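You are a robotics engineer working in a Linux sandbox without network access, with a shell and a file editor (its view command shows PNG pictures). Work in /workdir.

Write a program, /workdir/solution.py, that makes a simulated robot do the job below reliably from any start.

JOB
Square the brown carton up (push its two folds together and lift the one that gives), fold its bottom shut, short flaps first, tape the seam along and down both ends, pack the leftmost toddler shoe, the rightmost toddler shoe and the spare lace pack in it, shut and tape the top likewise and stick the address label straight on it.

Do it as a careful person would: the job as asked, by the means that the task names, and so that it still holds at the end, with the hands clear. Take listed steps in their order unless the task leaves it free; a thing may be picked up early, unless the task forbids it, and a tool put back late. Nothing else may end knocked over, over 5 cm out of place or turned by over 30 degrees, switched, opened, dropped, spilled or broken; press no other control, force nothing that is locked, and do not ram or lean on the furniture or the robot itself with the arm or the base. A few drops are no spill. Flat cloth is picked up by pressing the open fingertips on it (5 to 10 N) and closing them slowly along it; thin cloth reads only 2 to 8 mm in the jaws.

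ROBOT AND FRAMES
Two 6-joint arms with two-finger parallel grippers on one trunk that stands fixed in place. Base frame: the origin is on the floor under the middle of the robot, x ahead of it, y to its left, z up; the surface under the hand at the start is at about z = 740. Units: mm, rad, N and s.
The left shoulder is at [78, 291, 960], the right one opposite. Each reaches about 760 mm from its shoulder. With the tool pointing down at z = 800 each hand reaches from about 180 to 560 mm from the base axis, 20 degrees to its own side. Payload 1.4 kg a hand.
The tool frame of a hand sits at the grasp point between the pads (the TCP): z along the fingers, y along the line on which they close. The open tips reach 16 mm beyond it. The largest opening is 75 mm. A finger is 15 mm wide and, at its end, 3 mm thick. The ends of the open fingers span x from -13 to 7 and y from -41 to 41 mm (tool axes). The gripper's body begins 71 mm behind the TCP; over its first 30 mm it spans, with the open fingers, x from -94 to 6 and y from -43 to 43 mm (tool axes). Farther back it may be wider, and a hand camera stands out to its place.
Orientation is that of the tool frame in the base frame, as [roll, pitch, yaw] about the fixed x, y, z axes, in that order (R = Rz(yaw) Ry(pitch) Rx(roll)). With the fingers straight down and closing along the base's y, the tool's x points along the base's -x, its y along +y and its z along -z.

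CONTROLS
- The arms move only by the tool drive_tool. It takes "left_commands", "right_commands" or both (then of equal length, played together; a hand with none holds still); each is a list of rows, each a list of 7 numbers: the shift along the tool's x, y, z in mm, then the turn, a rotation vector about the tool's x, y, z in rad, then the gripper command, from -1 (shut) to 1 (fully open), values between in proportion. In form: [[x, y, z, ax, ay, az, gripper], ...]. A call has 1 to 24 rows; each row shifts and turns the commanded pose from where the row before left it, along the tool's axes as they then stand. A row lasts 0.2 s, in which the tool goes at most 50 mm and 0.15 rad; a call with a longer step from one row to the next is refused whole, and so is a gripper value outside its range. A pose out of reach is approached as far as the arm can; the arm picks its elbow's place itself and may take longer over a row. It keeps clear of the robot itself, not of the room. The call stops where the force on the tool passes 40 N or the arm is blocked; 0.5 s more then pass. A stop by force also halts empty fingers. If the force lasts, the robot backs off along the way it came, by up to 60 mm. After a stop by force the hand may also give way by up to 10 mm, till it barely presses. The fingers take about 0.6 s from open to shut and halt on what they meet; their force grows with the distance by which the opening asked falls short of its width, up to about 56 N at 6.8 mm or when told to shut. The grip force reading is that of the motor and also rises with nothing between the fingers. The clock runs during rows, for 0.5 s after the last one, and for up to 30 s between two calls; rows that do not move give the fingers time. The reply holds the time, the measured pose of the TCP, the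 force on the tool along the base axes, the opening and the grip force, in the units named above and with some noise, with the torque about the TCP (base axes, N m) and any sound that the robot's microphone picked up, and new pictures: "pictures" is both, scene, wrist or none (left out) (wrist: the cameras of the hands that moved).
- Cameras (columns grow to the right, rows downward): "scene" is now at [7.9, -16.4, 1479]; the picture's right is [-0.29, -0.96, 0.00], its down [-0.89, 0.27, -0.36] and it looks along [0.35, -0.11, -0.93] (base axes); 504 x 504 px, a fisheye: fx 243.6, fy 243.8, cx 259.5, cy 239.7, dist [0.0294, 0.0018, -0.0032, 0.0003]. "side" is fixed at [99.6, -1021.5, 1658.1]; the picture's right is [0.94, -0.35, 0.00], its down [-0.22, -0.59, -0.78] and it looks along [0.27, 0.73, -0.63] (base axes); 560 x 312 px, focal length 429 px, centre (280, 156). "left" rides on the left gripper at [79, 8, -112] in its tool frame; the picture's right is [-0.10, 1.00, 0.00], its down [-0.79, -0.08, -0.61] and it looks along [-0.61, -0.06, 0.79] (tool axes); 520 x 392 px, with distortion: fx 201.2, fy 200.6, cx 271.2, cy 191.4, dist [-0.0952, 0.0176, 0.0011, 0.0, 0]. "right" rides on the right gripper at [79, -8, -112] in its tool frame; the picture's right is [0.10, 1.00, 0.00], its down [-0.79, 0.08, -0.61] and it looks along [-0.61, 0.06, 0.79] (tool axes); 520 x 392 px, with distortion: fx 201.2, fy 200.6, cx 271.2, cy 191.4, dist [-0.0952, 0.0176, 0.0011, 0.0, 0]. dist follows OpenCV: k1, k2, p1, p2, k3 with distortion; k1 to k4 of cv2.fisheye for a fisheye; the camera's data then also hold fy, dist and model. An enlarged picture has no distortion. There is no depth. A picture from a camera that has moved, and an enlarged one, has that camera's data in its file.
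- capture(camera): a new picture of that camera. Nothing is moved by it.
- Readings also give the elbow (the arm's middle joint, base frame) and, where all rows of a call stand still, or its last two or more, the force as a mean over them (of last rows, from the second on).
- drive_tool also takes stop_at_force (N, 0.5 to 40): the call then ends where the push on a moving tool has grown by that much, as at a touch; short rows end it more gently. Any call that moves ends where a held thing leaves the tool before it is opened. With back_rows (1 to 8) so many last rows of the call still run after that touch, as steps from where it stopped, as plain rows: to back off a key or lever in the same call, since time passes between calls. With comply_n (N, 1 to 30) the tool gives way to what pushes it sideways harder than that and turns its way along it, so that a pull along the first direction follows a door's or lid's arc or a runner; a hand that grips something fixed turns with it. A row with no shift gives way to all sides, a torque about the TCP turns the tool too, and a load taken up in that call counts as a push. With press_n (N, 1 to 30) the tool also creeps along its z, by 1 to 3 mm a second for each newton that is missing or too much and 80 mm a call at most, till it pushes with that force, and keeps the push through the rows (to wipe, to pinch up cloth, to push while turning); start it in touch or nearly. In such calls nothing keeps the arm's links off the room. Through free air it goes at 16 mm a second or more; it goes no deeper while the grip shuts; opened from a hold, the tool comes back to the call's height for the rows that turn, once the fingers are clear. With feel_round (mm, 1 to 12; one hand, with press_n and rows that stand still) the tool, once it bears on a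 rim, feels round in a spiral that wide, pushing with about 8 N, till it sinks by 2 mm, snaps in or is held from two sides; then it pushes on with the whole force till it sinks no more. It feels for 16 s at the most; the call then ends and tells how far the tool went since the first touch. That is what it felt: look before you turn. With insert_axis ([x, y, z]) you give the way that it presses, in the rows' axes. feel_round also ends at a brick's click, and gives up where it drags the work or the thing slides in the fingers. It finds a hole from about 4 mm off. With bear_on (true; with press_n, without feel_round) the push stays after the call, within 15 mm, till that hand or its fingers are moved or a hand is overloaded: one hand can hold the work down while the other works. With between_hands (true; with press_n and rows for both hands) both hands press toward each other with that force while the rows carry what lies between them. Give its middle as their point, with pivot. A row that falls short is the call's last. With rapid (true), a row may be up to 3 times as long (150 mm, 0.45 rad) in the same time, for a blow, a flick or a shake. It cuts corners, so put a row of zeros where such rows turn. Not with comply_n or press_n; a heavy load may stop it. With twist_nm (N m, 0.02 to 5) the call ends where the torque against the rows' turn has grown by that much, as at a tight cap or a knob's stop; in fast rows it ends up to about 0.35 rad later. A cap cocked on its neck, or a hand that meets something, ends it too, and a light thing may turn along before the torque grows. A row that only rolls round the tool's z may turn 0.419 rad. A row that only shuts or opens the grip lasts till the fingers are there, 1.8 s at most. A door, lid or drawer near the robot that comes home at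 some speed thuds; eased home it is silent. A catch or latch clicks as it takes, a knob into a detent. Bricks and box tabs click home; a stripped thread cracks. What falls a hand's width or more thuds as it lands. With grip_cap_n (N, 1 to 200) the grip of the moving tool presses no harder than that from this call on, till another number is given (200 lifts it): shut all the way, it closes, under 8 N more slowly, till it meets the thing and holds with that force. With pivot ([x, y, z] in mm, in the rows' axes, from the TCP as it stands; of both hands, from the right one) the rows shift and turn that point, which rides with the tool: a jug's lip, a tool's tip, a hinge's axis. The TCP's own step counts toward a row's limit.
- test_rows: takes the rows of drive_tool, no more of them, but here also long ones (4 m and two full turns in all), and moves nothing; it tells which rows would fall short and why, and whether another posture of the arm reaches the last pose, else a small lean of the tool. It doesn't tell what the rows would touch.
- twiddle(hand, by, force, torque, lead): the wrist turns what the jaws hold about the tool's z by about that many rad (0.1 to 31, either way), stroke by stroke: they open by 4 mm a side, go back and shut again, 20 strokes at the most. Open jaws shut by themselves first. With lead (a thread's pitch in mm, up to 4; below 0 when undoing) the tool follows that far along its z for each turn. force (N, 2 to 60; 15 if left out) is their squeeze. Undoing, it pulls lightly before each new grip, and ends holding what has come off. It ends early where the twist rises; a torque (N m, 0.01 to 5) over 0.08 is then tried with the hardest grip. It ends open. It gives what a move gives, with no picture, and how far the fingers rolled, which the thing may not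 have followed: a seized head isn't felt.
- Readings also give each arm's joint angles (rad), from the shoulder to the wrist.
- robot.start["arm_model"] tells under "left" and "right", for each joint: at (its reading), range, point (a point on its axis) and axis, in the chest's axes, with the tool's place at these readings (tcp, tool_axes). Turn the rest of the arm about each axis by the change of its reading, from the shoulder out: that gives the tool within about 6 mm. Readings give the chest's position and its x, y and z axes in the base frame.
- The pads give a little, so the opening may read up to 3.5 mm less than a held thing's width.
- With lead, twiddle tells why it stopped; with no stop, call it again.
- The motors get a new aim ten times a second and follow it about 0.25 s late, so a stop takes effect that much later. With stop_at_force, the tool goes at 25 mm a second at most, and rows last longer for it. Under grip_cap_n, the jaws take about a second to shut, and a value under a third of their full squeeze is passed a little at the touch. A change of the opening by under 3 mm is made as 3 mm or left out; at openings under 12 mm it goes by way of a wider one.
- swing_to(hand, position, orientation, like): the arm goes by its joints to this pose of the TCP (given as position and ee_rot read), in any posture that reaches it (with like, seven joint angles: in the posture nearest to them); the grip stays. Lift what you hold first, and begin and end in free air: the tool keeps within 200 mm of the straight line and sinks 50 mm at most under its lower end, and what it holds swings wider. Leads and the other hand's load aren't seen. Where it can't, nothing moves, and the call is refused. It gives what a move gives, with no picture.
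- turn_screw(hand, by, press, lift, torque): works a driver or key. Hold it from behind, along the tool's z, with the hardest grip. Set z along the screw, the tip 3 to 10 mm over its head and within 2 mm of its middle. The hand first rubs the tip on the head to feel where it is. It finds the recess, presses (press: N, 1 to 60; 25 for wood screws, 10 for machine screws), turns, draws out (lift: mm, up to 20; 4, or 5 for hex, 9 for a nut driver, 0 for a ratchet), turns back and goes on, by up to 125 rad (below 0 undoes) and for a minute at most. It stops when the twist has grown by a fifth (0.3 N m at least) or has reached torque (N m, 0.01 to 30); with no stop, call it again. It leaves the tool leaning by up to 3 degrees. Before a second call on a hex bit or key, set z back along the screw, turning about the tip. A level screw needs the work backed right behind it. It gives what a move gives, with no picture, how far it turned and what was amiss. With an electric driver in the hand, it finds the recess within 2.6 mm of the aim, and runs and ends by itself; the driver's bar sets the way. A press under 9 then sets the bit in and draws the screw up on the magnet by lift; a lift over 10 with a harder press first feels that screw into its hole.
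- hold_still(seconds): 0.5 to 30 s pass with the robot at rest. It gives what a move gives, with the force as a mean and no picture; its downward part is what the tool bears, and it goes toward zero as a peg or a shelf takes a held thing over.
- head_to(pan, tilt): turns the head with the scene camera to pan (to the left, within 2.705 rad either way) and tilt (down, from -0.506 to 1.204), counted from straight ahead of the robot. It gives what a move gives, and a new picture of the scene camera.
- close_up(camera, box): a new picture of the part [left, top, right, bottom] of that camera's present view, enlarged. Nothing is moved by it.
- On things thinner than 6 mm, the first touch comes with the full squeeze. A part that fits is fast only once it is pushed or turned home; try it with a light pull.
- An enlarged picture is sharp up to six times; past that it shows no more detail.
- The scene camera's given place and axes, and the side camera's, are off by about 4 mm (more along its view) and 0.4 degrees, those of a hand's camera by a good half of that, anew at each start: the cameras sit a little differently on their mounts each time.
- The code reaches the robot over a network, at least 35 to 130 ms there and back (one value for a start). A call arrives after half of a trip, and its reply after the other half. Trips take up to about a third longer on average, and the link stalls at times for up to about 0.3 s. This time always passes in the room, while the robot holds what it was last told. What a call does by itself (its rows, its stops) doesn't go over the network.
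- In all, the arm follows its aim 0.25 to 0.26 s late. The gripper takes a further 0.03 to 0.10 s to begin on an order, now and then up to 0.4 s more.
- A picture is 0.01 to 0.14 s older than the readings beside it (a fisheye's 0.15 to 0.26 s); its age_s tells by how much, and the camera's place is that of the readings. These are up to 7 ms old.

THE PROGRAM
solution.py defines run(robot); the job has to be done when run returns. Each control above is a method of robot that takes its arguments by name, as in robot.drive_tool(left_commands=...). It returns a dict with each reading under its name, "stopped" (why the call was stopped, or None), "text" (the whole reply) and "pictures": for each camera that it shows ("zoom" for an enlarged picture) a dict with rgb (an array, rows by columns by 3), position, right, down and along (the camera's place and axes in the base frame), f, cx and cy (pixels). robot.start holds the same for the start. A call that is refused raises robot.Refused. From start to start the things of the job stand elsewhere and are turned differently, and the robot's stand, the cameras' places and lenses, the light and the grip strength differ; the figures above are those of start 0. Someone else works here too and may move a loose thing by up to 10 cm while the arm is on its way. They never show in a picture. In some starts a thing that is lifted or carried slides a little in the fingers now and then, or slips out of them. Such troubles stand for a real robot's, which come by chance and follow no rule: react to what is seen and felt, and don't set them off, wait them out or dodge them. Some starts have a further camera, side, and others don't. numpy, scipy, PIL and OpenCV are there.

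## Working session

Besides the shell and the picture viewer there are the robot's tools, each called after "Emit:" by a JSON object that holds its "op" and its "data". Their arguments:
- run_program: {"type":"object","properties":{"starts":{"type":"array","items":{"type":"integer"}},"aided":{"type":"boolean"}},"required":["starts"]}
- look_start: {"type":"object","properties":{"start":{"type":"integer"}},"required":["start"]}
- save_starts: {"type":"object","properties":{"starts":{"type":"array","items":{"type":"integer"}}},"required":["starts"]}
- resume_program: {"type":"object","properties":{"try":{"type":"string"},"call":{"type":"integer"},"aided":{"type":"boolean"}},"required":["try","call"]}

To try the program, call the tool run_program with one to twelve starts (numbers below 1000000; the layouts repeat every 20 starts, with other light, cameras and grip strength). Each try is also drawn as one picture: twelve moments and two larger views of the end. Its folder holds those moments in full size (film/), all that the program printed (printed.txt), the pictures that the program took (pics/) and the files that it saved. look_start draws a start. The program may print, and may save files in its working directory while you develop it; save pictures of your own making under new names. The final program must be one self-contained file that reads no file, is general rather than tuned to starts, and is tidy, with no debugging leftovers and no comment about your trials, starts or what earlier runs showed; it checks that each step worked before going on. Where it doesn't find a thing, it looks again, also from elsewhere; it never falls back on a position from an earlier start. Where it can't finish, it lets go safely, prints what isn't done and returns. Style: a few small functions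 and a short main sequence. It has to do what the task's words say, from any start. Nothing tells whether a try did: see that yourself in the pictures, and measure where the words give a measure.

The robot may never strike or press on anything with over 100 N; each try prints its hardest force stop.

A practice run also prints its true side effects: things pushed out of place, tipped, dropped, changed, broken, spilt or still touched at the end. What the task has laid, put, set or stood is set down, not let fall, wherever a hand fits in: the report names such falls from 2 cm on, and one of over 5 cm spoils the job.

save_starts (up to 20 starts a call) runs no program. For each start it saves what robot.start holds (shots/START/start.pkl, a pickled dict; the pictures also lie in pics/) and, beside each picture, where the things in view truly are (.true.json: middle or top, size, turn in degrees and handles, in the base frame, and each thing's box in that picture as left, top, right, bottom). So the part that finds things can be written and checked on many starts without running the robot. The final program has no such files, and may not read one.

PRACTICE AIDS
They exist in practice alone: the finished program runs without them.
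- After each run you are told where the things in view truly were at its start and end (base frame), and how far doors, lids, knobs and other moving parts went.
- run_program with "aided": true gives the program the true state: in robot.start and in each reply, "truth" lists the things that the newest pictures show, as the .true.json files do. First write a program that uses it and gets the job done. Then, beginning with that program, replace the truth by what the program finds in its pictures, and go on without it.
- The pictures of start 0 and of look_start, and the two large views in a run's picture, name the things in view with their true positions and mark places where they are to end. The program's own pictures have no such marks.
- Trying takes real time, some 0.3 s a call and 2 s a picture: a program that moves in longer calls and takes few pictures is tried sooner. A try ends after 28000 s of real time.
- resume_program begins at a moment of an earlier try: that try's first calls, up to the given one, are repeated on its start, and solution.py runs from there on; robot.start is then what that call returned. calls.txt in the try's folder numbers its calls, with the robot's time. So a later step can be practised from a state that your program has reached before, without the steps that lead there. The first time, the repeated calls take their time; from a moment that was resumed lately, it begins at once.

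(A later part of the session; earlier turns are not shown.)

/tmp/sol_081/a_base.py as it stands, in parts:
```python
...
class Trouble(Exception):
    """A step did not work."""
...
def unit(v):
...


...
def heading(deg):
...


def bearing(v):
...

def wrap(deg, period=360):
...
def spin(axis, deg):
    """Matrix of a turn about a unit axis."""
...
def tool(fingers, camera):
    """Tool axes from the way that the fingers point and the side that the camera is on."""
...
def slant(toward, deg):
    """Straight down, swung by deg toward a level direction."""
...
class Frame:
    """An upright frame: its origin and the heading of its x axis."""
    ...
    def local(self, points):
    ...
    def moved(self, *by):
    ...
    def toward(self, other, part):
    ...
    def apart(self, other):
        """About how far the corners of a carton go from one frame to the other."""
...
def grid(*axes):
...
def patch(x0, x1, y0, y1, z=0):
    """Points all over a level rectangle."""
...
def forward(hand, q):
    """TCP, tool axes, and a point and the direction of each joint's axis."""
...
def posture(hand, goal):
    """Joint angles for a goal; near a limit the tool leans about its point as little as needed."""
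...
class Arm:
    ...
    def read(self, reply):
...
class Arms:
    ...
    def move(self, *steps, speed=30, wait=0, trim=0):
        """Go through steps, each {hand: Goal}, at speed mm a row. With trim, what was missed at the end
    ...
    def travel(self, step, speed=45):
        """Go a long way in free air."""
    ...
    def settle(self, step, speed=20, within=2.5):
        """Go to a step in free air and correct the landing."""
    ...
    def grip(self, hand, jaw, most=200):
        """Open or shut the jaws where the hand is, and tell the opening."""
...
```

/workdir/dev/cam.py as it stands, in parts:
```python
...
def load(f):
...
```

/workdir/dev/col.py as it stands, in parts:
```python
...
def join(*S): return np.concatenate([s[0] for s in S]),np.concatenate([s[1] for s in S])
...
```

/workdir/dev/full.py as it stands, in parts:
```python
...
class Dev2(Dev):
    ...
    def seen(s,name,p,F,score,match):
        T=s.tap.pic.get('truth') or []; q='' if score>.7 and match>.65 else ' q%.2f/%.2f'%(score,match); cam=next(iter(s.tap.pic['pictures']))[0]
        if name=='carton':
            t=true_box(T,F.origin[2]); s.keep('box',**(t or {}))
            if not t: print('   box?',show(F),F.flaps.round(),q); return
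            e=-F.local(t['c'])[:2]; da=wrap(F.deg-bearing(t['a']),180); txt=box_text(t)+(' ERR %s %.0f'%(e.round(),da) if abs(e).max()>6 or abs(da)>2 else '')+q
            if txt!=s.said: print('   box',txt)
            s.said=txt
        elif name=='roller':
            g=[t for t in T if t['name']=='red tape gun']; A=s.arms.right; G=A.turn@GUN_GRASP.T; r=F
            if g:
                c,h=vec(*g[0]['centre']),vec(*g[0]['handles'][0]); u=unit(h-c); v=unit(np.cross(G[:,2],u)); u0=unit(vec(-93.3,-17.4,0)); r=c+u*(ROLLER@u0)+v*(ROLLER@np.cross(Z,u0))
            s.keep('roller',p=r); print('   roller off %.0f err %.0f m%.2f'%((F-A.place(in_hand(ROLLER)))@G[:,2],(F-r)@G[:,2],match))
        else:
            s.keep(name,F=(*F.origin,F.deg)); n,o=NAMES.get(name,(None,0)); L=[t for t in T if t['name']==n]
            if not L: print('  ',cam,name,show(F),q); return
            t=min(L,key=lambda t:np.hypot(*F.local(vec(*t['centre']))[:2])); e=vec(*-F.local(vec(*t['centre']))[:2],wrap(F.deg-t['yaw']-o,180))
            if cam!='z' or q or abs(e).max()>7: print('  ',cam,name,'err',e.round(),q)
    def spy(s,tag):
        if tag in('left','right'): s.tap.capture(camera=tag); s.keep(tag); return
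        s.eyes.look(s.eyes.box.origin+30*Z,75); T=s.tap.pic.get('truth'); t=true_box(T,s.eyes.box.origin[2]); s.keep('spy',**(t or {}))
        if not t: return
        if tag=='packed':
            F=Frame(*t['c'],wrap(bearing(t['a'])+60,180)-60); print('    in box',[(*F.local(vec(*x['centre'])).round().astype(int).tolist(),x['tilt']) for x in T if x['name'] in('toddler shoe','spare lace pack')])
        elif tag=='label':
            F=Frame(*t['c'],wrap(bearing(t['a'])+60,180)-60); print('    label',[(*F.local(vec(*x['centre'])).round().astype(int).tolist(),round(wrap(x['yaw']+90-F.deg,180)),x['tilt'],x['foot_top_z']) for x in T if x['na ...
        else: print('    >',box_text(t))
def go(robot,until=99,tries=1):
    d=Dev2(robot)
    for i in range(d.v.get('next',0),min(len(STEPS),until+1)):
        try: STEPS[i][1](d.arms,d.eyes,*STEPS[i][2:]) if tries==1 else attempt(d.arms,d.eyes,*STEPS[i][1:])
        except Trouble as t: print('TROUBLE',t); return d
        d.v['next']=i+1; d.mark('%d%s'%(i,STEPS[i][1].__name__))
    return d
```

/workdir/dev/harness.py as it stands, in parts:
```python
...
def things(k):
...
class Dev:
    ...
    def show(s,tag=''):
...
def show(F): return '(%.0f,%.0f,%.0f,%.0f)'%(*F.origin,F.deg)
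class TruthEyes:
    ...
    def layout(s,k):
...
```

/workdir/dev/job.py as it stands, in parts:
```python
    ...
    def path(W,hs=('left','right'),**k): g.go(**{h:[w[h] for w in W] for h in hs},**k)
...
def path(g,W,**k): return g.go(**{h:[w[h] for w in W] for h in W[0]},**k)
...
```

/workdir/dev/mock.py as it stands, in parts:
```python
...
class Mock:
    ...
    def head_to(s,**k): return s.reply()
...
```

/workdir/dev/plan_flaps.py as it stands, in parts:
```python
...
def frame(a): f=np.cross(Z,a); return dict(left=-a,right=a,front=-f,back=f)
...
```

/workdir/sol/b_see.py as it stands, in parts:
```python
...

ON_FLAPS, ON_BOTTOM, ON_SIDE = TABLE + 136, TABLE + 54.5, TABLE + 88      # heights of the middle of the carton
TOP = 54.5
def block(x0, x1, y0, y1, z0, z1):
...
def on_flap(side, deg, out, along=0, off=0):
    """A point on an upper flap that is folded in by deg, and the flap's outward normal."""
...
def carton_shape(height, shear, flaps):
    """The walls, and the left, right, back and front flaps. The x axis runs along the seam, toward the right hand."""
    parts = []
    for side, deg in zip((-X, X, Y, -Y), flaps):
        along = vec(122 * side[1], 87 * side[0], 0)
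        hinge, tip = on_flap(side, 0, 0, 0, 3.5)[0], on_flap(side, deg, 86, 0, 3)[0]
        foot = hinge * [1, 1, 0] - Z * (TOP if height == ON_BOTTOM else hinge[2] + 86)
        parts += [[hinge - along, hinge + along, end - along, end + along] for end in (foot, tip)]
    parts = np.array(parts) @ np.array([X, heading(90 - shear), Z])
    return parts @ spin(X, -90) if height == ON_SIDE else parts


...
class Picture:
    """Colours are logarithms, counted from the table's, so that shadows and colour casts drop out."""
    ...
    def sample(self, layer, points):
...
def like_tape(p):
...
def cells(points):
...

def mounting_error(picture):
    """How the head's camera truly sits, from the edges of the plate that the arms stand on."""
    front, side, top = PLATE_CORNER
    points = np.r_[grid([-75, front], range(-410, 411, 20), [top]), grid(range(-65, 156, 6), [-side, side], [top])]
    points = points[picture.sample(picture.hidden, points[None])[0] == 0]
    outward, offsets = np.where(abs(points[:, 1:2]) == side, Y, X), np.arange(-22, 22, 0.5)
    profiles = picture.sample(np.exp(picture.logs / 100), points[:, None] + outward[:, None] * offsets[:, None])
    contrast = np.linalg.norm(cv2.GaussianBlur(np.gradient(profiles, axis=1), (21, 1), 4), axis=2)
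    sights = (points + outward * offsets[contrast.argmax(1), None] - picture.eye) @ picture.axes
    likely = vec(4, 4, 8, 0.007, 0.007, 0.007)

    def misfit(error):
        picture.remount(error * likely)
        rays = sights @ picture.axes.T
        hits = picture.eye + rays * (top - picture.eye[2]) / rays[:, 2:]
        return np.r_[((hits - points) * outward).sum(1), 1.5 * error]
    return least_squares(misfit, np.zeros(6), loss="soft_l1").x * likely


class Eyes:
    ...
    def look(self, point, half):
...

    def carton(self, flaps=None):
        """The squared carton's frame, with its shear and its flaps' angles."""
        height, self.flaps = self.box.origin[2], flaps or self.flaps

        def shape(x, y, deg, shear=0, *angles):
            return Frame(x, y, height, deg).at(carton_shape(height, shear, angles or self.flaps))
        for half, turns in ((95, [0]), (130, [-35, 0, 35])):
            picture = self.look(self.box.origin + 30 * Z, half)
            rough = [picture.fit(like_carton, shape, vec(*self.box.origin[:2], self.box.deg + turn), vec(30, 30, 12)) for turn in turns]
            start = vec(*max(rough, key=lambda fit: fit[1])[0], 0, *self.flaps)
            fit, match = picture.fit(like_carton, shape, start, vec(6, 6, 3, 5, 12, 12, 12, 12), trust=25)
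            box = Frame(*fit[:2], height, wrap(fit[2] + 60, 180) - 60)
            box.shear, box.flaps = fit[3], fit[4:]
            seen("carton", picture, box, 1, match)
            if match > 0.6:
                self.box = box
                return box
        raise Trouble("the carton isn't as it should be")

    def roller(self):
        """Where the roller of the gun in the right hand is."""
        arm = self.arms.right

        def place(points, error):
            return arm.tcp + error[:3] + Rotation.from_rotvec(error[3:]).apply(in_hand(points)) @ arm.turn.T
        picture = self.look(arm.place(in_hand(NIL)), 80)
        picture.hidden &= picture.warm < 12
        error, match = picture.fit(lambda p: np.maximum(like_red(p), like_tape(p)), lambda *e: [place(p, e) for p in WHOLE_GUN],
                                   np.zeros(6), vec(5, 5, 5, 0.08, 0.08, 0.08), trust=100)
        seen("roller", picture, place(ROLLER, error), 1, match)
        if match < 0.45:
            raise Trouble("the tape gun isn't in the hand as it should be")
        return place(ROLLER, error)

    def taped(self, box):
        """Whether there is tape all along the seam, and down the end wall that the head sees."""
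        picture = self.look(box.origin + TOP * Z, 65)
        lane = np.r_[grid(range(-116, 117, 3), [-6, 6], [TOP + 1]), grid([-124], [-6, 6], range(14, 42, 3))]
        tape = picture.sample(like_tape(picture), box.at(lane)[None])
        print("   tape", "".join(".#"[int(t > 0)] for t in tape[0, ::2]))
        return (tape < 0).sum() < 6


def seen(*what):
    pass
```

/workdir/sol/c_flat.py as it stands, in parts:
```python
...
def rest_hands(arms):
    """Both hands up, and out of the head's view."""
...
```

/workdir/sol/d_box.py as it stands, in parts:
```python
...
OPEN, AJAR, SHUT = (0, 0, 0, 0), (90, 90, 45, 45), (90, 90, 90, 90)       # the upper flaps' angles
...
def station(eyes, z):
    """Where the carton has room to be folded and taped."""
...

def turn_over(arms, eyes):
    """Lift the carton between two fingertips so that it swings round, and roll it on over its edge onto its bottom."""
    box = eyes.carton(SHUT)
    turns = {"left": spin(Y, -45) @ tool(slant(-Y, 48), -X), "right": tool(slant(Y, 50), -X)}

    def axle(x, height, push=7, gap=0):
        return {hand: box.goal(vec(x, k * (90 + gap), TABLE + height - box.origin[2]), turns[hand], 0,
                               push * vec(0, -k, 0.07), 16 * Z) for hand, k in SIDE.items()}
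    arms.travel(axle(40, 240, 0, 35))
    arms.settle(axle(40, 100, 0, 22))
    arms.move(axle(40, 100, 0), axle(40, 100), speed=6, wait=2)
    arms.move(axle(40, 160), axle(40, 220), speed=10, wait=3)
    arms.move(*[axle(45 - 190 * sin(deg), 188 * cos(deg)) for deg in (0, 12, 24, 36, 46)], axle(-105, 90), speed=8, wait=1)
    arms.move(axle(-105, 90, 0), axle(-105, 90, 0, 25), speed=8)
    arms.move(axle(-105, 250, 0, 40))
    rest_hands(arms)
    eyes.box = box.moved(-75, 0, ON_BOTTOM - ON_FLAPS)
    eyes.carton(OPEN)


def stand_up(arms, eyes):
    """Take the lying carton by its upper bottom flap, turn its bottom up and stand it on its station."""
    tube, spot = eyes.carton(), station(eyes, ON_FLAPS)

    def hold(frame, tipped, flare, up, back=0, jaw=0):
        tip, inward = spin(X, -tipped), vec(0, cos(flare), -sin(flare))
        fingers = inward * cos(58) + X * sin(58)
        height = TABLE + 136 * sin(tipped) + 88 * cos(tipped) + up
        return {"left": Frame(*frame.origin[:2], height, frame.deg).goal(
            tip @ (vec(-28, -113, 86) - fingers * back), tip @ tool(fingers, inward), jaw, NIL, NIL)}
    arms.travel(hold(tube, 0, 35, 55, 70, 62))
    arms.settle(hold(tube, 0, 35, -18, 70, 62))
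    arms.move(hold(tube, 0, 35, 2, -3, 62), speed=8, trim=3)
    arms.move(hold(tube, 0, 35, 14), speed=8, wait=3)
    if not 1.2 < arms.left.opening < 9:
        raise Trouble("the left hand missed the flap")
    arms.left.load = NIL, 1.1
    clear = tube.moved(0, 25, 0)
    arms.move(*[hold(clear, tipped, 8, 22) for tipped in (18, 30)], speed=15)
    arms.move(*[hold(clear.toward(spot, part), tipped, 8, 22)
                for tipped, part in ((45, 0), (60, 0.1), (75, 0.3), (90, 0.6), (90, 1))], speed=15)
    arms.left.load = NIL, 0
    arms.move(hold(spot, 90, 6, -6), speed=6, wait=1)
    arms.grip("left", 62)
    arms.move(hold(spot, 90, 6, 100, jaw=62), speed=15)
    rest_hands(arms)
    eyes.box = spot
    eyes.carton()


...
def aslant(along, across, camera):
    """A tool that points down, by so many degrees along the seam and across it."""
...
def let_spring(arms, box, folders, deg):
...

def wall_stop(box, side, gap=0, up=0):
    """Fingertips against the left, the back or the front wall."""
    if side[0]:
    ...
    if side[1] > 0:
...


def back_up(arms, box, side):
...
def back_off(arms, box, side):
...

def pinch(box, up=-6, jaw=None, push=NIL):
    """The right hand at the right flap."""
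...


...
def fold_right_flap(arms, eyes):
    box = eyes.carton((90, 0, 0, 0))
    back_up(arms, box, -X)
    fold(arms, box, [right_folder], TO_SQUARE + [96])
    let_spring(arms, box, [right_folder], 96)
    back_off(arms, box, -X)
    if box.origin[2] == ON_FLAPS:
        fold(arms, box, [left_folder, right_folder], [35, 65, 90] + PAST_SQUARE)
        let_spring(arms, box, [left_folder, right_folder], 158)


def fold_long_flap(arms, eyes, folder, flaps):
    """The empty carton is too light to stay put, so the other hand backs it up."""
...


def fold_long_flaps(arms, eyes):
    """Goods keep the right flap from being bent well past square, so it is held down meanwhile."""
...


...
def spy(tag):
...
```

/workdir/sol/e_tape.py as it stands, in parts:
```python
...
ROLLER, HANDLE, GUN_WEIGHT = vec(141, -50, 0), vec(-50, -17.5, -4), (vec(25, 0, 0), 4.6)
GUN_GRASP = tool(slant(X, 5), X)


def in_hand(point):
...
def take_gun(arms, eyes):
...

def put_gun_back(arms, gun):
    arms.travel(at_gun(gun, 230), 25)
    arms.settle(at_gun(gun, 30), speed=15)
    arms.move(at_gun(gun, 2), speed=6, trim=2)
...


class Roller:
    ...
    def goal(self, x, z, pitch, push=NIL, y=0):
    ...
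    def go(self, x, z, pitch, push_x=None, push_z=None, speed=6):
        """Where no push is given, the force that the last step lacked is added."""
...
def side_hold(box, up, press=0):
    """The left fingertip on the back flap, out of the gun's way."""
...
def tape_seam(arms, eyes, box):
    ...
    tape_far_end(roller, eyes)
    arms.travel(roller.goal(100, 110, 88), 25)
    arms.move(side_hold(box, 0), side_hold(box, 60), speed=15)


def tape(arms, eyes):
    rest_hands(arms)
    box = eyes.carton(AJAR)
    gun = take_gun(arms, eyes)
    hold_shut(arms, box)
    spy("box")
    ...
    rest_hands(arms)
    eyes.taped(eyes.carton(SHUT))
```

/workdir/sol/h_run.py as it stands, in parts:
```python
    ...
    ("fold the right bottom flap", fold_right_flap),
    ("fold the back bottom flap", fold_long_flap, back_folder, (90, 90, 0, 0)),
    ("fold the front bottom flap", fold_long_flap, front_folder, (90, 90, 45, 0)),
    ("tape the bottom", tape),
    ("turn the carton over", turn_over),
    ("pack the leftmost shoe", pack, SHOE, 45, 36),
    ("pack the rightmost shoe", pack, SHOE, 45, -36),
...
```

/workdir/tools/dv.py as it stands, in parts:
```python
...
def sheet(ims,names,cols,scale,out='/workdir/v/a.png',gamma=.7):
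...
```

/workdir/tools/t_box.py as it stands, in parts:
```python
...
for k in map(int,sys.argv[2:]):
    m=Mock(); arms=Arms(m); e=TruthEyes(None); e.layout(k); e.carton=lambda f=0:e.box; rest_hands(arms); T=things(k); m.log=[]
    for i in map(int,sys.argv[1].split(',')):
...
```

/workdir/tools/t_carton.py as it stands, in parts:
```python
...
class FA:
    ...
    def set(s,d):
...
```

```bash
cd /workdir; cat > /tmp/t.py <<'E'
import sys; sys.path.insert(0,'/workdir/dev')
from mock import *
def ang(h,box,x,z,R):
    k=SIDE[h]; g=box.goal(vec(x,k*90,z-136),R,0,NIL,16*Z)
    try: q=posture(h,g)
    except Trouble: return 99
    return np.degrees(np.arccos(-k*forward(h,q)[1][:,2]@box.turn[:,1]))
for n,h,R in(('L45/48','left',spin(Y,-45)@tool(slant(-Y,48),-X)),('L25/55','left',spin(Y,-25)@tool(slant(-Y,55),-X)),('L45/58','left',spin(Y,-45)@tool(slant(-Y,58),-X)),('R50','right',tool(slant(Y,50),-X)),('R57','right',tool(slant(Y,57),-X)),('R57+','right',spin(Y,30)@tool(slant(Y,57),-X))):
    for s in(0,3,5):
        box=Frame(*STATIONS[s][:2],876,STATIONS[s][2]); print(n,STATIONS[s],' | '.join(' '.join('%2d'%ang(h,box,x,z,R) for z in(110,180,265)) for x in(-100,-70,-40,0,40,80)))
E
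python /tmp/t.py
```

```text
L45/48 (430, -180, -48) 42 42 42 | 42 42 42 | 42 42 44 | 44 45 46 | 47 48 49 | 53 53 54
L45/48 (455, -105, -41) 42 42 42 | 41 41 41 | 42 42 42 | 41 41 44 | 43 45 46 | 47 48 49
L45/48 (375, -255, -58) 42 42 43 | 42 43 45 | 44 45 47 | 48 48 50 | 53 53 54 | 61 61 62
L25/55 (430, -180, -48) 37 38 40 | 39 40 41 | 41 42 42 | 44 44 44 | 48 47 47 | 54 53 54
L25/55 (455, -105, -41) 35 36 39 | 36 37 40 | 38 39 41 | 41 42 42 | 44 44 44 | 48 47 47
L25/55 (375, -255, -58) 41 41 43 | 43 43 44 | 45 45 45 | 48 48 47 | 54 53 54 | 64 62 63
L45/58 (430, -180, -48) 31 31 34 | 31 33 35 | 34 35 37 | 37 38 39 | 41 41 42 | 48 48 49
L45/58 (455, -105, -41) 31 31 33 | 31 31 33 | 31 32 35 | 34 35 37 | 37 38 39 | 41 41 42
L45/58 (375, -255, -58) 33 35 37 | 36 37 38 | 38 38 39 | 42 42 42 | 49 48 49 | 59 58 59
R50 (430, -180, -48) 39 40 40 | 39 40 39 | 40 39 39 | 40 40 40 | 39 40 39 | 39 39 39
R50 (455, -105, -41) 40 40 40 | 40 40 40 | 40 40 40 | 40 40 40 | 40 40 40 | 40 40 40
R50 (375, -255, -58) 46 40 39 | 41 40 39 | 40 40 40 | 40 40 40 | 40 40 40 | 40 40 39
R57 (430, -180, -48) 35 32 33 | 32 32 32 | 33 32 33 | 32 32 32 | 32 32 33 | 33 33 33
R57 (455, -105, -41) 32 32 32 | 33 33 33 | 33 33 33 | 32 32 32 | 32 32 32 | 33 32 33
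R57 (375, -255, -58) 41 32 32 | 36 32 32 | 33 33 32 | 32 32 32 | 32 33 32 | 33 33 33
R57+ (430, -180, -48) 32 32 32 | 32 32 32 | 33 32 32 | 32 32 32 | 32 32 32 | 32 32 33
R57+ (455, -105, -41) 32 32 32 | 32 32 32 | 32 32 32 | 32 32 32 | 32 32 32 | 32 33 33
R57+ (375, -255, -58) 35 33 33 | 33 32 32 | 33 32 33 | 32 33 32 | 33 33 33 | 32 32 32
```

```bash
cd /workdir; cat > tools/t_plan.py <<'E'
import sys; sys.path[:0]=['/workdir/dev','/workdir/tools']
from t_carton import *
ims=[]; K=[int(a) for a in sys.argv[1:]] or range(20)
for k in K:
    d=pickle.load(open(f'/workdir/looks/{k}.pkl','rb')); pic=d['park']['pictures']['scene']; p=Picture(pic); t=TruthEyes(None); t.layout(k)
    im=p.sample(pic['rgb'],MAP).astype('uint8'); s=station(t,0)
    def rect(F,a,b,c): cv2.polylines(im,[cv2.convexHull(cells(F.at(block(-a,a,-b,b,0,0))))],True,c)
    rect(s,124,89,(0,255,0)); rect(packing_spot(t) if 'packing_spot' in dir(S) else s.moved(-75,0,0),124,89,(255,255,0))
    for n,q,sz in things(k): rect(Frame(*q[:2],0,q[2]),sz[0]/2,sz[1]/2,(255,0,0))
    ims.append(np.ascontiguousarray(im[::-1,::-1][25:215,35:300]))
sheet(ims,list(K),5,.95)
E
python tools/t_plan.py
```

```text
(no output)
```

View /workdir/v/a.png

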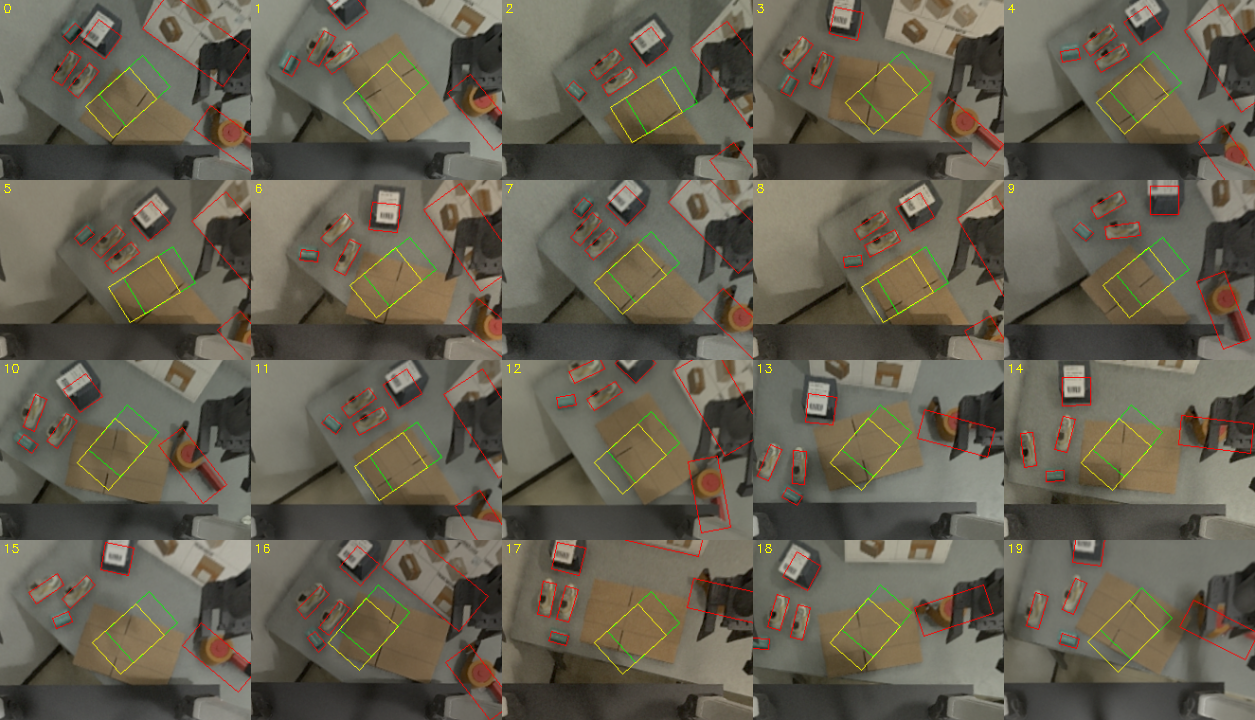

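```bash
cd /workdir; python - <<'E'
p='sol/d_box.py'; s=open(p).read()
a=s.index('def turn_over'); b=s.index('def stand_up')
s=s[:a]+'''def packing_spot(eyes):
    def room(spot):
        corners = spot.at(patch(-124, 124, -89, 89))
        return min(eyes.room(corners), corners[:, 0].min() - 140, 65)
    return max((station(eyes, ON_BOTTOM).moved(-70, -aside, 0) for aside in (0, 15, 30, 45, 60)), key=room)


def swing(arms, start, end, clear):
    """Lift the carton between two fingertips, so that it swings a quarter turn, and set it down.
    The frames are those of the axle between the fingertips."""
    turns = {"left": spin(Y, -45) @ tool(slant(-Y, 57), -X), "right": spin(Y, 25) @ tool(slant(Y, 57), -X)}

    def axle(frame, height=None, push=6.0, gap=0):
        up = TABLE + height - frame.origin[2] if height else 0
        return {hand: frame.goal(vec(0, k * (88 + gap), up), turns[hand], 0, push * vec(0, -k, 0.09), 16 * Z)
                for hand, k in SIDE.items()}
    arms.travel(axle(start, 280, 0, 50))
    arms.settle(axle(start, None, 0, 28))
    arms.move(axle(start, None, 0), axle(start), speed=6, wait=2)
    arms.move(axle(start, clear - 50), axle(start, clear, 5), speed=9, wait=8)
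    spy("turn")
    arms.move(*[axle(start.toward(end, part), clear, 5) for part in (0.5, 1)], speed=12, wait=4)
    spy("turn")
    arms.move(axle(end, None, 5), speed=6, wait=2)
    arms.move(axle(end, None, 0), axle(end, None, 0, 30), speed=8)
    arms.move(axle(end, 290, 0, 50))
    rest_hands(arms)


def turn_on_end(arms, eyes):
    box, spot = eyes.carton(SHUT), station(eyes, ON_END).moved(15, -15, 0)
    swing(arms, box.moved(-72, 0, -20), spot.moved(-20, 0, 64), 255)
    eyes.expect(spot, OPEN)


def turn_on_bottom(arms, eyes):
    box, spot = eyes.carton(), packing_spot(eyes)
    swing(arms, box.moved(-90, 0, -4), spot.moved(0, 0, 80), 222)
    eyes.expect(spot, OPEN)


'''+s[b:]
a=s.index('def wall_stop'); b=s.index('def pinch')
s=s[:a]+'''def wall_stop(box, gap=0, up=0):
    """The left hand's open fingertips against the left wall."""
    return {"left": box.goal(vec(-127 - gap, 0, 25 + up), aslant(42, 0, 180), 66)}


'''+s[b:]
s=s.replace('''    back_up(arms, box, -X)
''','''    arms.travel(wall_stop(box, 35, 135))
    arms.settle(wall_stop(box, 25))
    arms.move(wall_stop(box), speed=8)
''').replace('''    back_off(arms, box, -X)
''','''    arms.move(wall_stop(box, 30), wall_stop(box, 35, 135))
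''')
a=s.index('def fold_long_flap('); b=s.index('def fold_long_flaps')
s=s[:a]+'''def flap_end(box, side, deg, back=0, jaw=None, press=0):
    """The level left hand at the left end of a long flap."""
    point, hinge = (on_flap(side, deg, out, 0, 1.75)[0] for out in (67, 0))
    turn = tool(X + 0.18 * unit(hinge - point), hinge - point)
    return {"left": box.goal(point - 104 * X - back * turn[:, 2], turn, jaw, -press * Z, NIL)}


def steer(arms, eyes, side, deg):
    """Take a long flap by its end and slide the carton to its station. Tell where that is by the hand's readings."""
    held, spot = eyes.carton(), station(eyes, eyes.box.origin[2])
    arms.travel(flap_end(held.moved(0, 0, 45), side, deg, 70, 56))
    arms.settle(flap_end(held, side, deg, 55))
    arms.move(flap_end(held, side, deg), speed=10, wait=1, trim=3)
    if not 1.2 < arms.grip("left", 0) < 9:
        raise Trouble("the left hand missed the flap")
    for _ in range(3):
        box, last = eyes.carton(), held
        if box.apart(spot) < 12:
            break
        held = Frame(*spot.at(box.local(held.origin)), held.deg + spot.deg - box.deg)
        arms.move(*[flap_end(last.toward(held, part), side, deg) for part in (0.3, 0.7, 1)], speed=10, wait=1)
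    return held


def let_go_of_end(arms, held, side, deg):
    arms.grip("left", 36)
    arms.move(flap_end(held, side, deg, 55), flap_end(held.moved(0, 0, 45), side, deg, 70), speed=15)


def roll_flap(arms, eyes, side):
    """The empty carton would tip under a push, so the hand turns the flap while it bears down."""
    rest_hands(arms)
    held = steer(arms, eyes, side, 0)
    arms.move(*[flap_end(held, side, deg, press=6) for deg in (0, 15, 30, 45, 60, 75, 86)], speed=8, wait=12)
    spy("box")
    arms.move(flap_end(held, side, 65, press=4), flap_end(held, side, 46), speed=10)
    let_go_of_end(arms, held, side, 46)
    eyes.flaps = AJAR if side[1] < 0 else (90, 90, 45, 0)
    spy("box")


'''+s[b:]
s=s.replace('''        let_spring(arms, box, [left_folder, right_folder], 158)
''','''        let_spring(arms, box, [left_folder, right_folder], 158)
    eyes.flaps = (90, 90, 0, 0)
''')
open(p,'w').write(s)

p='sol/b_see.py'; s=open(p).read()
s=s.replace('''ON_FLAPS, ON_BOTTOM, ON_SIDE = TABLE + 136, TABLE + 54.5, TABLE + 88      # heights of the middle of the carton''','''ON_SIDE, ON_FLAPS, ON_END, ON_BOTTOM = TABLE + vec(88, 136, 124, 54.5)      # heights of the middle of the carton''')
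s=s.replace('(TOP if height == ON_BOTTOM else','(TOP if height in (ON_END, ON_BOTTOM) else')
s=s.replace('''    return parts @ spin(X, -90) if height == ON_SIDE else parts''','''    return parts @ spin(X, -90 * (height == ON_SIDE)) @ spin(Y, 90 * (height == ON_END))''')
a=s.index('    def carton(self'); b=s.index('    def roller(self')
s=s[:a]+'''    def carton(self, flaps=None):
        """The squared carton's frame."""
        self.flaps = flaps or self.flaps
        for half, turns in ((95, [0]), (130, [-35, 0, 35])):
            box = fit_carton(self.look(self.box.origin + 30 * Z, half), self.box, self.flaps, turns)
            if box.match > 0.72:
                self.box = box
                return box
        raise Trouble("the carton isn't as it should be")

    def expect(self, spot, flaps):
        """See that the carton has been turned as it should, and isn't standing as before."""
        picture = self.look(spot.origin, 110)
        before, box = fit_carton(picture, self.box, self.flaps), fit_carton(picture, spot, flaps)
        if box.match < max(before.match, 0.72):
            raise Trouble("the carton hasn't turned")
        self.box, self.flaps = box, flaps

'''+s[b:]
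s=s.replace('''def mounting_error''','''def fit_carton(picture, guess, flaps, turns=(0,)):
    """A frame for the carton, with its shear, its flaps' angles and how well it matches."""
    height = guess.origin[2]

    def shape(x, y, deg, shear=0, *angles):
        return Frame(x, y, height, deg).at(carton_shape(height, shear, angles or flaps))
    rough = [picture.fit(like_carton, shape, vec(*guess.origin[:2], guess.deg + turn), vec(30, 30, 12)) for turn in turns]
    start = vec(*max(rough, key=lambda fit: fit[1])[0], 0, *flaps)
    fit, match = picture.fit(like_carton, shape, start, vec(6, 6, 3, 5, 12, 12, 12, 12), trust=25)
    box = Frame(*fit[:2], height, wrap(fit[2] + 60, 180) - 60)
    box.shear, box.flaps, box.match = fit[3], fit[4:], match
    seen("carton", picture, box, 1, match)
    return box


def mounting_error''')
open(p,'w').write(s)

p='sol/h_run.py'; s=open(p).read()
s=s.replace('fold_long_flap, back_folder, (90, 90, 0, 0))','roll_flap, Y)').replace('fold_long_flap, front_folder, (90, 90, 45, 0))','roll_flap, -Y)')
s=s.replace('''    ("turn the carton over", turn_over),
''','''    ("turn the carton on its end", turn_on_end),
    ("turn it on its bottom", turn_on_bottom),
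''')
open(p,'w').write(s)
p='sol/e_tape.py'; s=open(p).read()
s=s.replace('''    arms.travel(roller.goal(100, 110, 88), 25)
    arms.move(side_hold(box, 0), side_hold(box, 60), speed=15)
''','''    arms.travel(roller.goal(100, 110, 88), 25)
    spy("box")
    arms.move(side_hold(box, 0), side_hold(box, 60), speed=15)
    spy("box")
''').replace('''    put_gun_back(arms, gun)
    rest''','''    put_gun_back(arms, gun)
    spy("box")
    rest''').replace('''    box = eyes.carton(AJAR)
    gun = take_gun(arms, eyes)
''','''    if eyes.carton(AJAR).apart(station(eyes, 0)) > 25:
        let_go_of_end(arms, steer(arms, eyes, Y, 47), Y, 47)
    box = eyes.carton()
    gun = take_gun(arms, eyes)
''')
open(p,'w').write(s)
p='dev/full.py'; s=open(p).read()
s=s.replace("""        elif tag=='label':""","""        elif tag=='turn': print('    > c',t['c'].round(),'phi %.0f'%np.degrees(np.arctan2(-t['a'][2],t['a']@heading(-50))),'b %.0f'%(57*t['b'][2]))
        elif tag=='label':""")
s=s.replace("""q='' if score>.7 and match>.65""","""q='' if score>.7 and match>(.8 if name=='carton' else .65)""")
s=s.replace("def go(robot,until=99,tries=1):\n","def go(robot,until=99,tries=1):\n    d=go1(robot,until,tries); d.eyes.box and d.spy('end'); robot.head_to(pan=2.5,tilt=-.4); return d\ndef go1(robot,until=99,tries=1):\n")
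s=s.replace("if not L: print('  ',cam,name,show(F),q); return","if not L: q and print('  ',cam,name,show(F),q); return").replace("abs(e).max()>7:","abs(e).max()>10:")
open(p,'w').write(s)
p='sol/c_flat.py'; s=open(p).read()
import re
s=re.sub(r'    print\("   (table|clamp)".*\n','',s)
open(p,'w').write(s)
E
cat > /tmp/t.py <<'E'
import sys; sys.path[:0]=['/workdir/dev','/workdir/tools']
from t_carton import *
run='/workdir/runs/084_start26'; A=FA(run); e=Eyes(A)
for n in('252','263'):
    d=pickle.load(open(run+'/d_%s_box.pkl'%n,'rb')); A.set(d); p=e.look(vec(400,-100,876),95)
    for z,fl in((ON_FLAPS,SHUT),(ON_END,OPEN),(ON_BOTTOM,OPEN)):
        b=fit_carton(p,Frame(370,-100,z,-40),fl); print(n,show(b),round(b.shear),b.flaps.round(),round(b.match,2))
ms=[]
for run in glob.glob('/workdir/runs/084*'):
    A=FA(run); e=Eyes(A); o=[]
    for f in sorted(glob.glob(run+'/d_*box*'))[:12]:
        d=pickle.load(open(f,'rb')); A.set(d); z=min((ON_SIDE,ON_FLAPS),key=lambda z:abs(z-d['c'][2])); T=Frame(*d['c'][:2],z,wrap(bearing(d['a'])+55,180)-55)
        fl=[45*round(d['now'].get(k,0)/45) for k in('lb','rb','bb','fb')]; o+=[fit_carton(e.look(T.origin,95),T,fl).match]
    print(run[-7:],(np.array(o)*100).round())
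E
python /tmp/t.py; sed -i 's/e.carton=lambda f=0:e.box;/e.carton=lambda f=0:e.box; e.expect=lambda *a:0;/; s/ON_BOTTOM if .top. in name else ON_FLAPS/ON_BOTTOM if "top" in name else ON_END if "its bottom" in name else ON_FLAPS/' tools/t_box.py; python tools/t_box.py 5,6,8,9 0 2 3 6 10 16
```

```text
252 (373,-103,876,-35) 3 [89. 89. 96. 96.] 0.86
252 (374,-112,864,-36) -16 [ 7. 11.  4. 10.] 0.83
252 (375,-103,794,-36) 1 [ 8.  7.  2. 54.] 0.87
263 (384,-97,876,-32) 4 [82. 75. 98. 99.] 0.8
263 (384,-102,864,-34) -1 [16. -1.  9. -1.] 0.87
263 (387,-99,794,-32) 2 [ 20.  12. -13.  68.] 0.84
start40 [89. 89. 87. 87. 86. 76. 83. 82. 86.]
start23 [89. 89. 86. 86. 86. 74. 81. 82. 88. 86.]
start22 [89. 89. 88. 88. 87. 79. 85. 84. 85.]
start26 [89. 89. 88. 88. 86. 78. 85. 83. 86. 84. 81. 81.]
0 (415,-150,876,-48) fold the back bottom flap{} 
0 (415,-150,876,-48) fold the front bottom flap{} 
0 (415,-150,876,-48) turn the carton on its end{'l': 15} 
0 (415,-150,864,-48) turn it on its bottom{'l': 9} 
2 (375,-255,876,-58) fold the back bottom flap{} 
2 (375,-255,876,-58) fold the front bottom flap{} 
2 (375,-255,876,-58) turn the carton on its end{'l': 24, 'r': 13} plate 3@1
2 (375,-255,864,-58) turn it on its bottom{'l': 16, 'r': 28} plate 1@1
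3 (430,-180,876,-48) fold the back bottom flap{} 
3 (430,-180,876,-48) fold the front bottom flap{} 
3 (430,-180,876,-48) turn the carton on its end{'l': 18} 
3 (430,-180,864,-48) turn it on its bottom{'l': 13} 
6 (410,-210,876,-51) fold the back bottom flap{} 
6 (410,-210,876,-51) fold the front bottom flap{} 
6 (410,-210,876,-51) turn the carton on its end{'l': 19, 'r': 8} 
6 (410,-210,864,-51) turn it on its bottom{'l': 12, 'r': 13} 
10 (455,-105,876,-41) fold the back bottom flap{} 
10 (455,-105,876,-41) fold the front bottom flap{} 
10 (455,-105,876,-41) turn the carton on its end{'l': 13} 
10 (455,-105,864,-41) turn it on its bottom{'l': 9} 
16 (455,-105,876,-41) fold the back bottom flap{} 
16 (455,-105,876,-41) fold the front bottom flap{} 
16 (455,-105,876,-41) turn the carton on its end{'l': 13} 
16 (455,-105,864,-41) turn it on its bottom{'l': 8, 'r': 5} 
```

```bash
cd /workdir; python - <<'E'
p='sol/b_see.py'; s=open(p).read()
a=s.index('    def expect(self'); b=s.index('    def roller(self')
s=s[:a]+s[b:]
s=s.replace('box.match > 0.72','box.match > 0.66')
a=s.index('    def taped(self'); b=s.index('def seen')
s=s[:a]+'''    def tape_on(self, points):
        """The part of these points of the carton that has tape on it."""
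        picture = self.look(self.box.at(points).mean(0), 65)
        tape = picture.sample(like_tape(picture), self.box.at(points)[None]) > 0
        print("   tape", "".join(".#"[int(t)] for t in tape[0, ::2]) if 0 < tape.mean() < 1 else tape.mean())
        return tape.mean()


'''+s[b:]
open(p,'w').write(s)
p='sol/d_box.py'; s=open(p).read()
a=s.index('def turn_on_end'); b=s.index('def stand_up')
s=s[:a]+'''def turn_on_end(arms, eyes):
    box, spot = eyes.carton(SHUT), station(eyes, ON_END).moved(25, -5, 0)
    swing(arms, box.moved(-72, 0, -20), spot.moved(-20, 0, 64), 255)
    eyes.box = spot
    eyes.carton(OPEN)
    if eyes.tape_on(patch(-120, -60, -8, 8, 124)) > 0.5:
        eyes.box = station(eyes, ON_FLAPS)
        raise Trouble("the carton hasn't swung round")


def turn_on_bottom(arms, eyes):
    box, spot = eyes.carton(), packing_spot(eyes)
    swing(arms, box.moved(-90, 0, -4), spot.moved(0, 0, 80), 222)
    eyes.box = spot
    eyes.carton()
    if eyes.tape_on(grid([-124], [-8, 8], range(-45, -15, 5))) < 0.2:
        eyes.box = box
        raise Trouble("the carton hasn't swung round")


'''+s[b:]
open(p,'w').write(s)
p='sol/e_tape.py'; s=open(p).read()
s=s.replace('''    eyes.taped(eyes.carton(SHUT))
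''','''    eyes.carton(SHUT)
    eyes.tape_on(LANE)
''').replace('''GUN_GRASP = tool(slant(X, 5), X)
''','''GUN_GRASP = tool(slant(X, 5), X)
LANE = np.r_[grid(range(-116, 117, 3), [-6, 6], [TOP + 1]), grid([-124], [-6, 6], range(14, 42, 3))]
''')
open(p,'w').write(s)
E
grep -n "origin\[2\] ==\|height ==\|height in" sol/*.py
```

```text
sol/b_see.py:32:        foot = hinge * [1, 1, 0] - Z * (TOP if height in (ON_END, ON_BOTTOM) else hinge[2] + 86)
sol/b_see.py:35:    return parts @ spin(X, -90 * (height == ON_SIDE)) @ spin(Y, 90 * (height == ON_END))
sol/d_box.py:199:    if spot.origin[2] == ON_FLAPS:
sol/d_box.py:215:    if box.origin[2] == ON_FLAPS:
```

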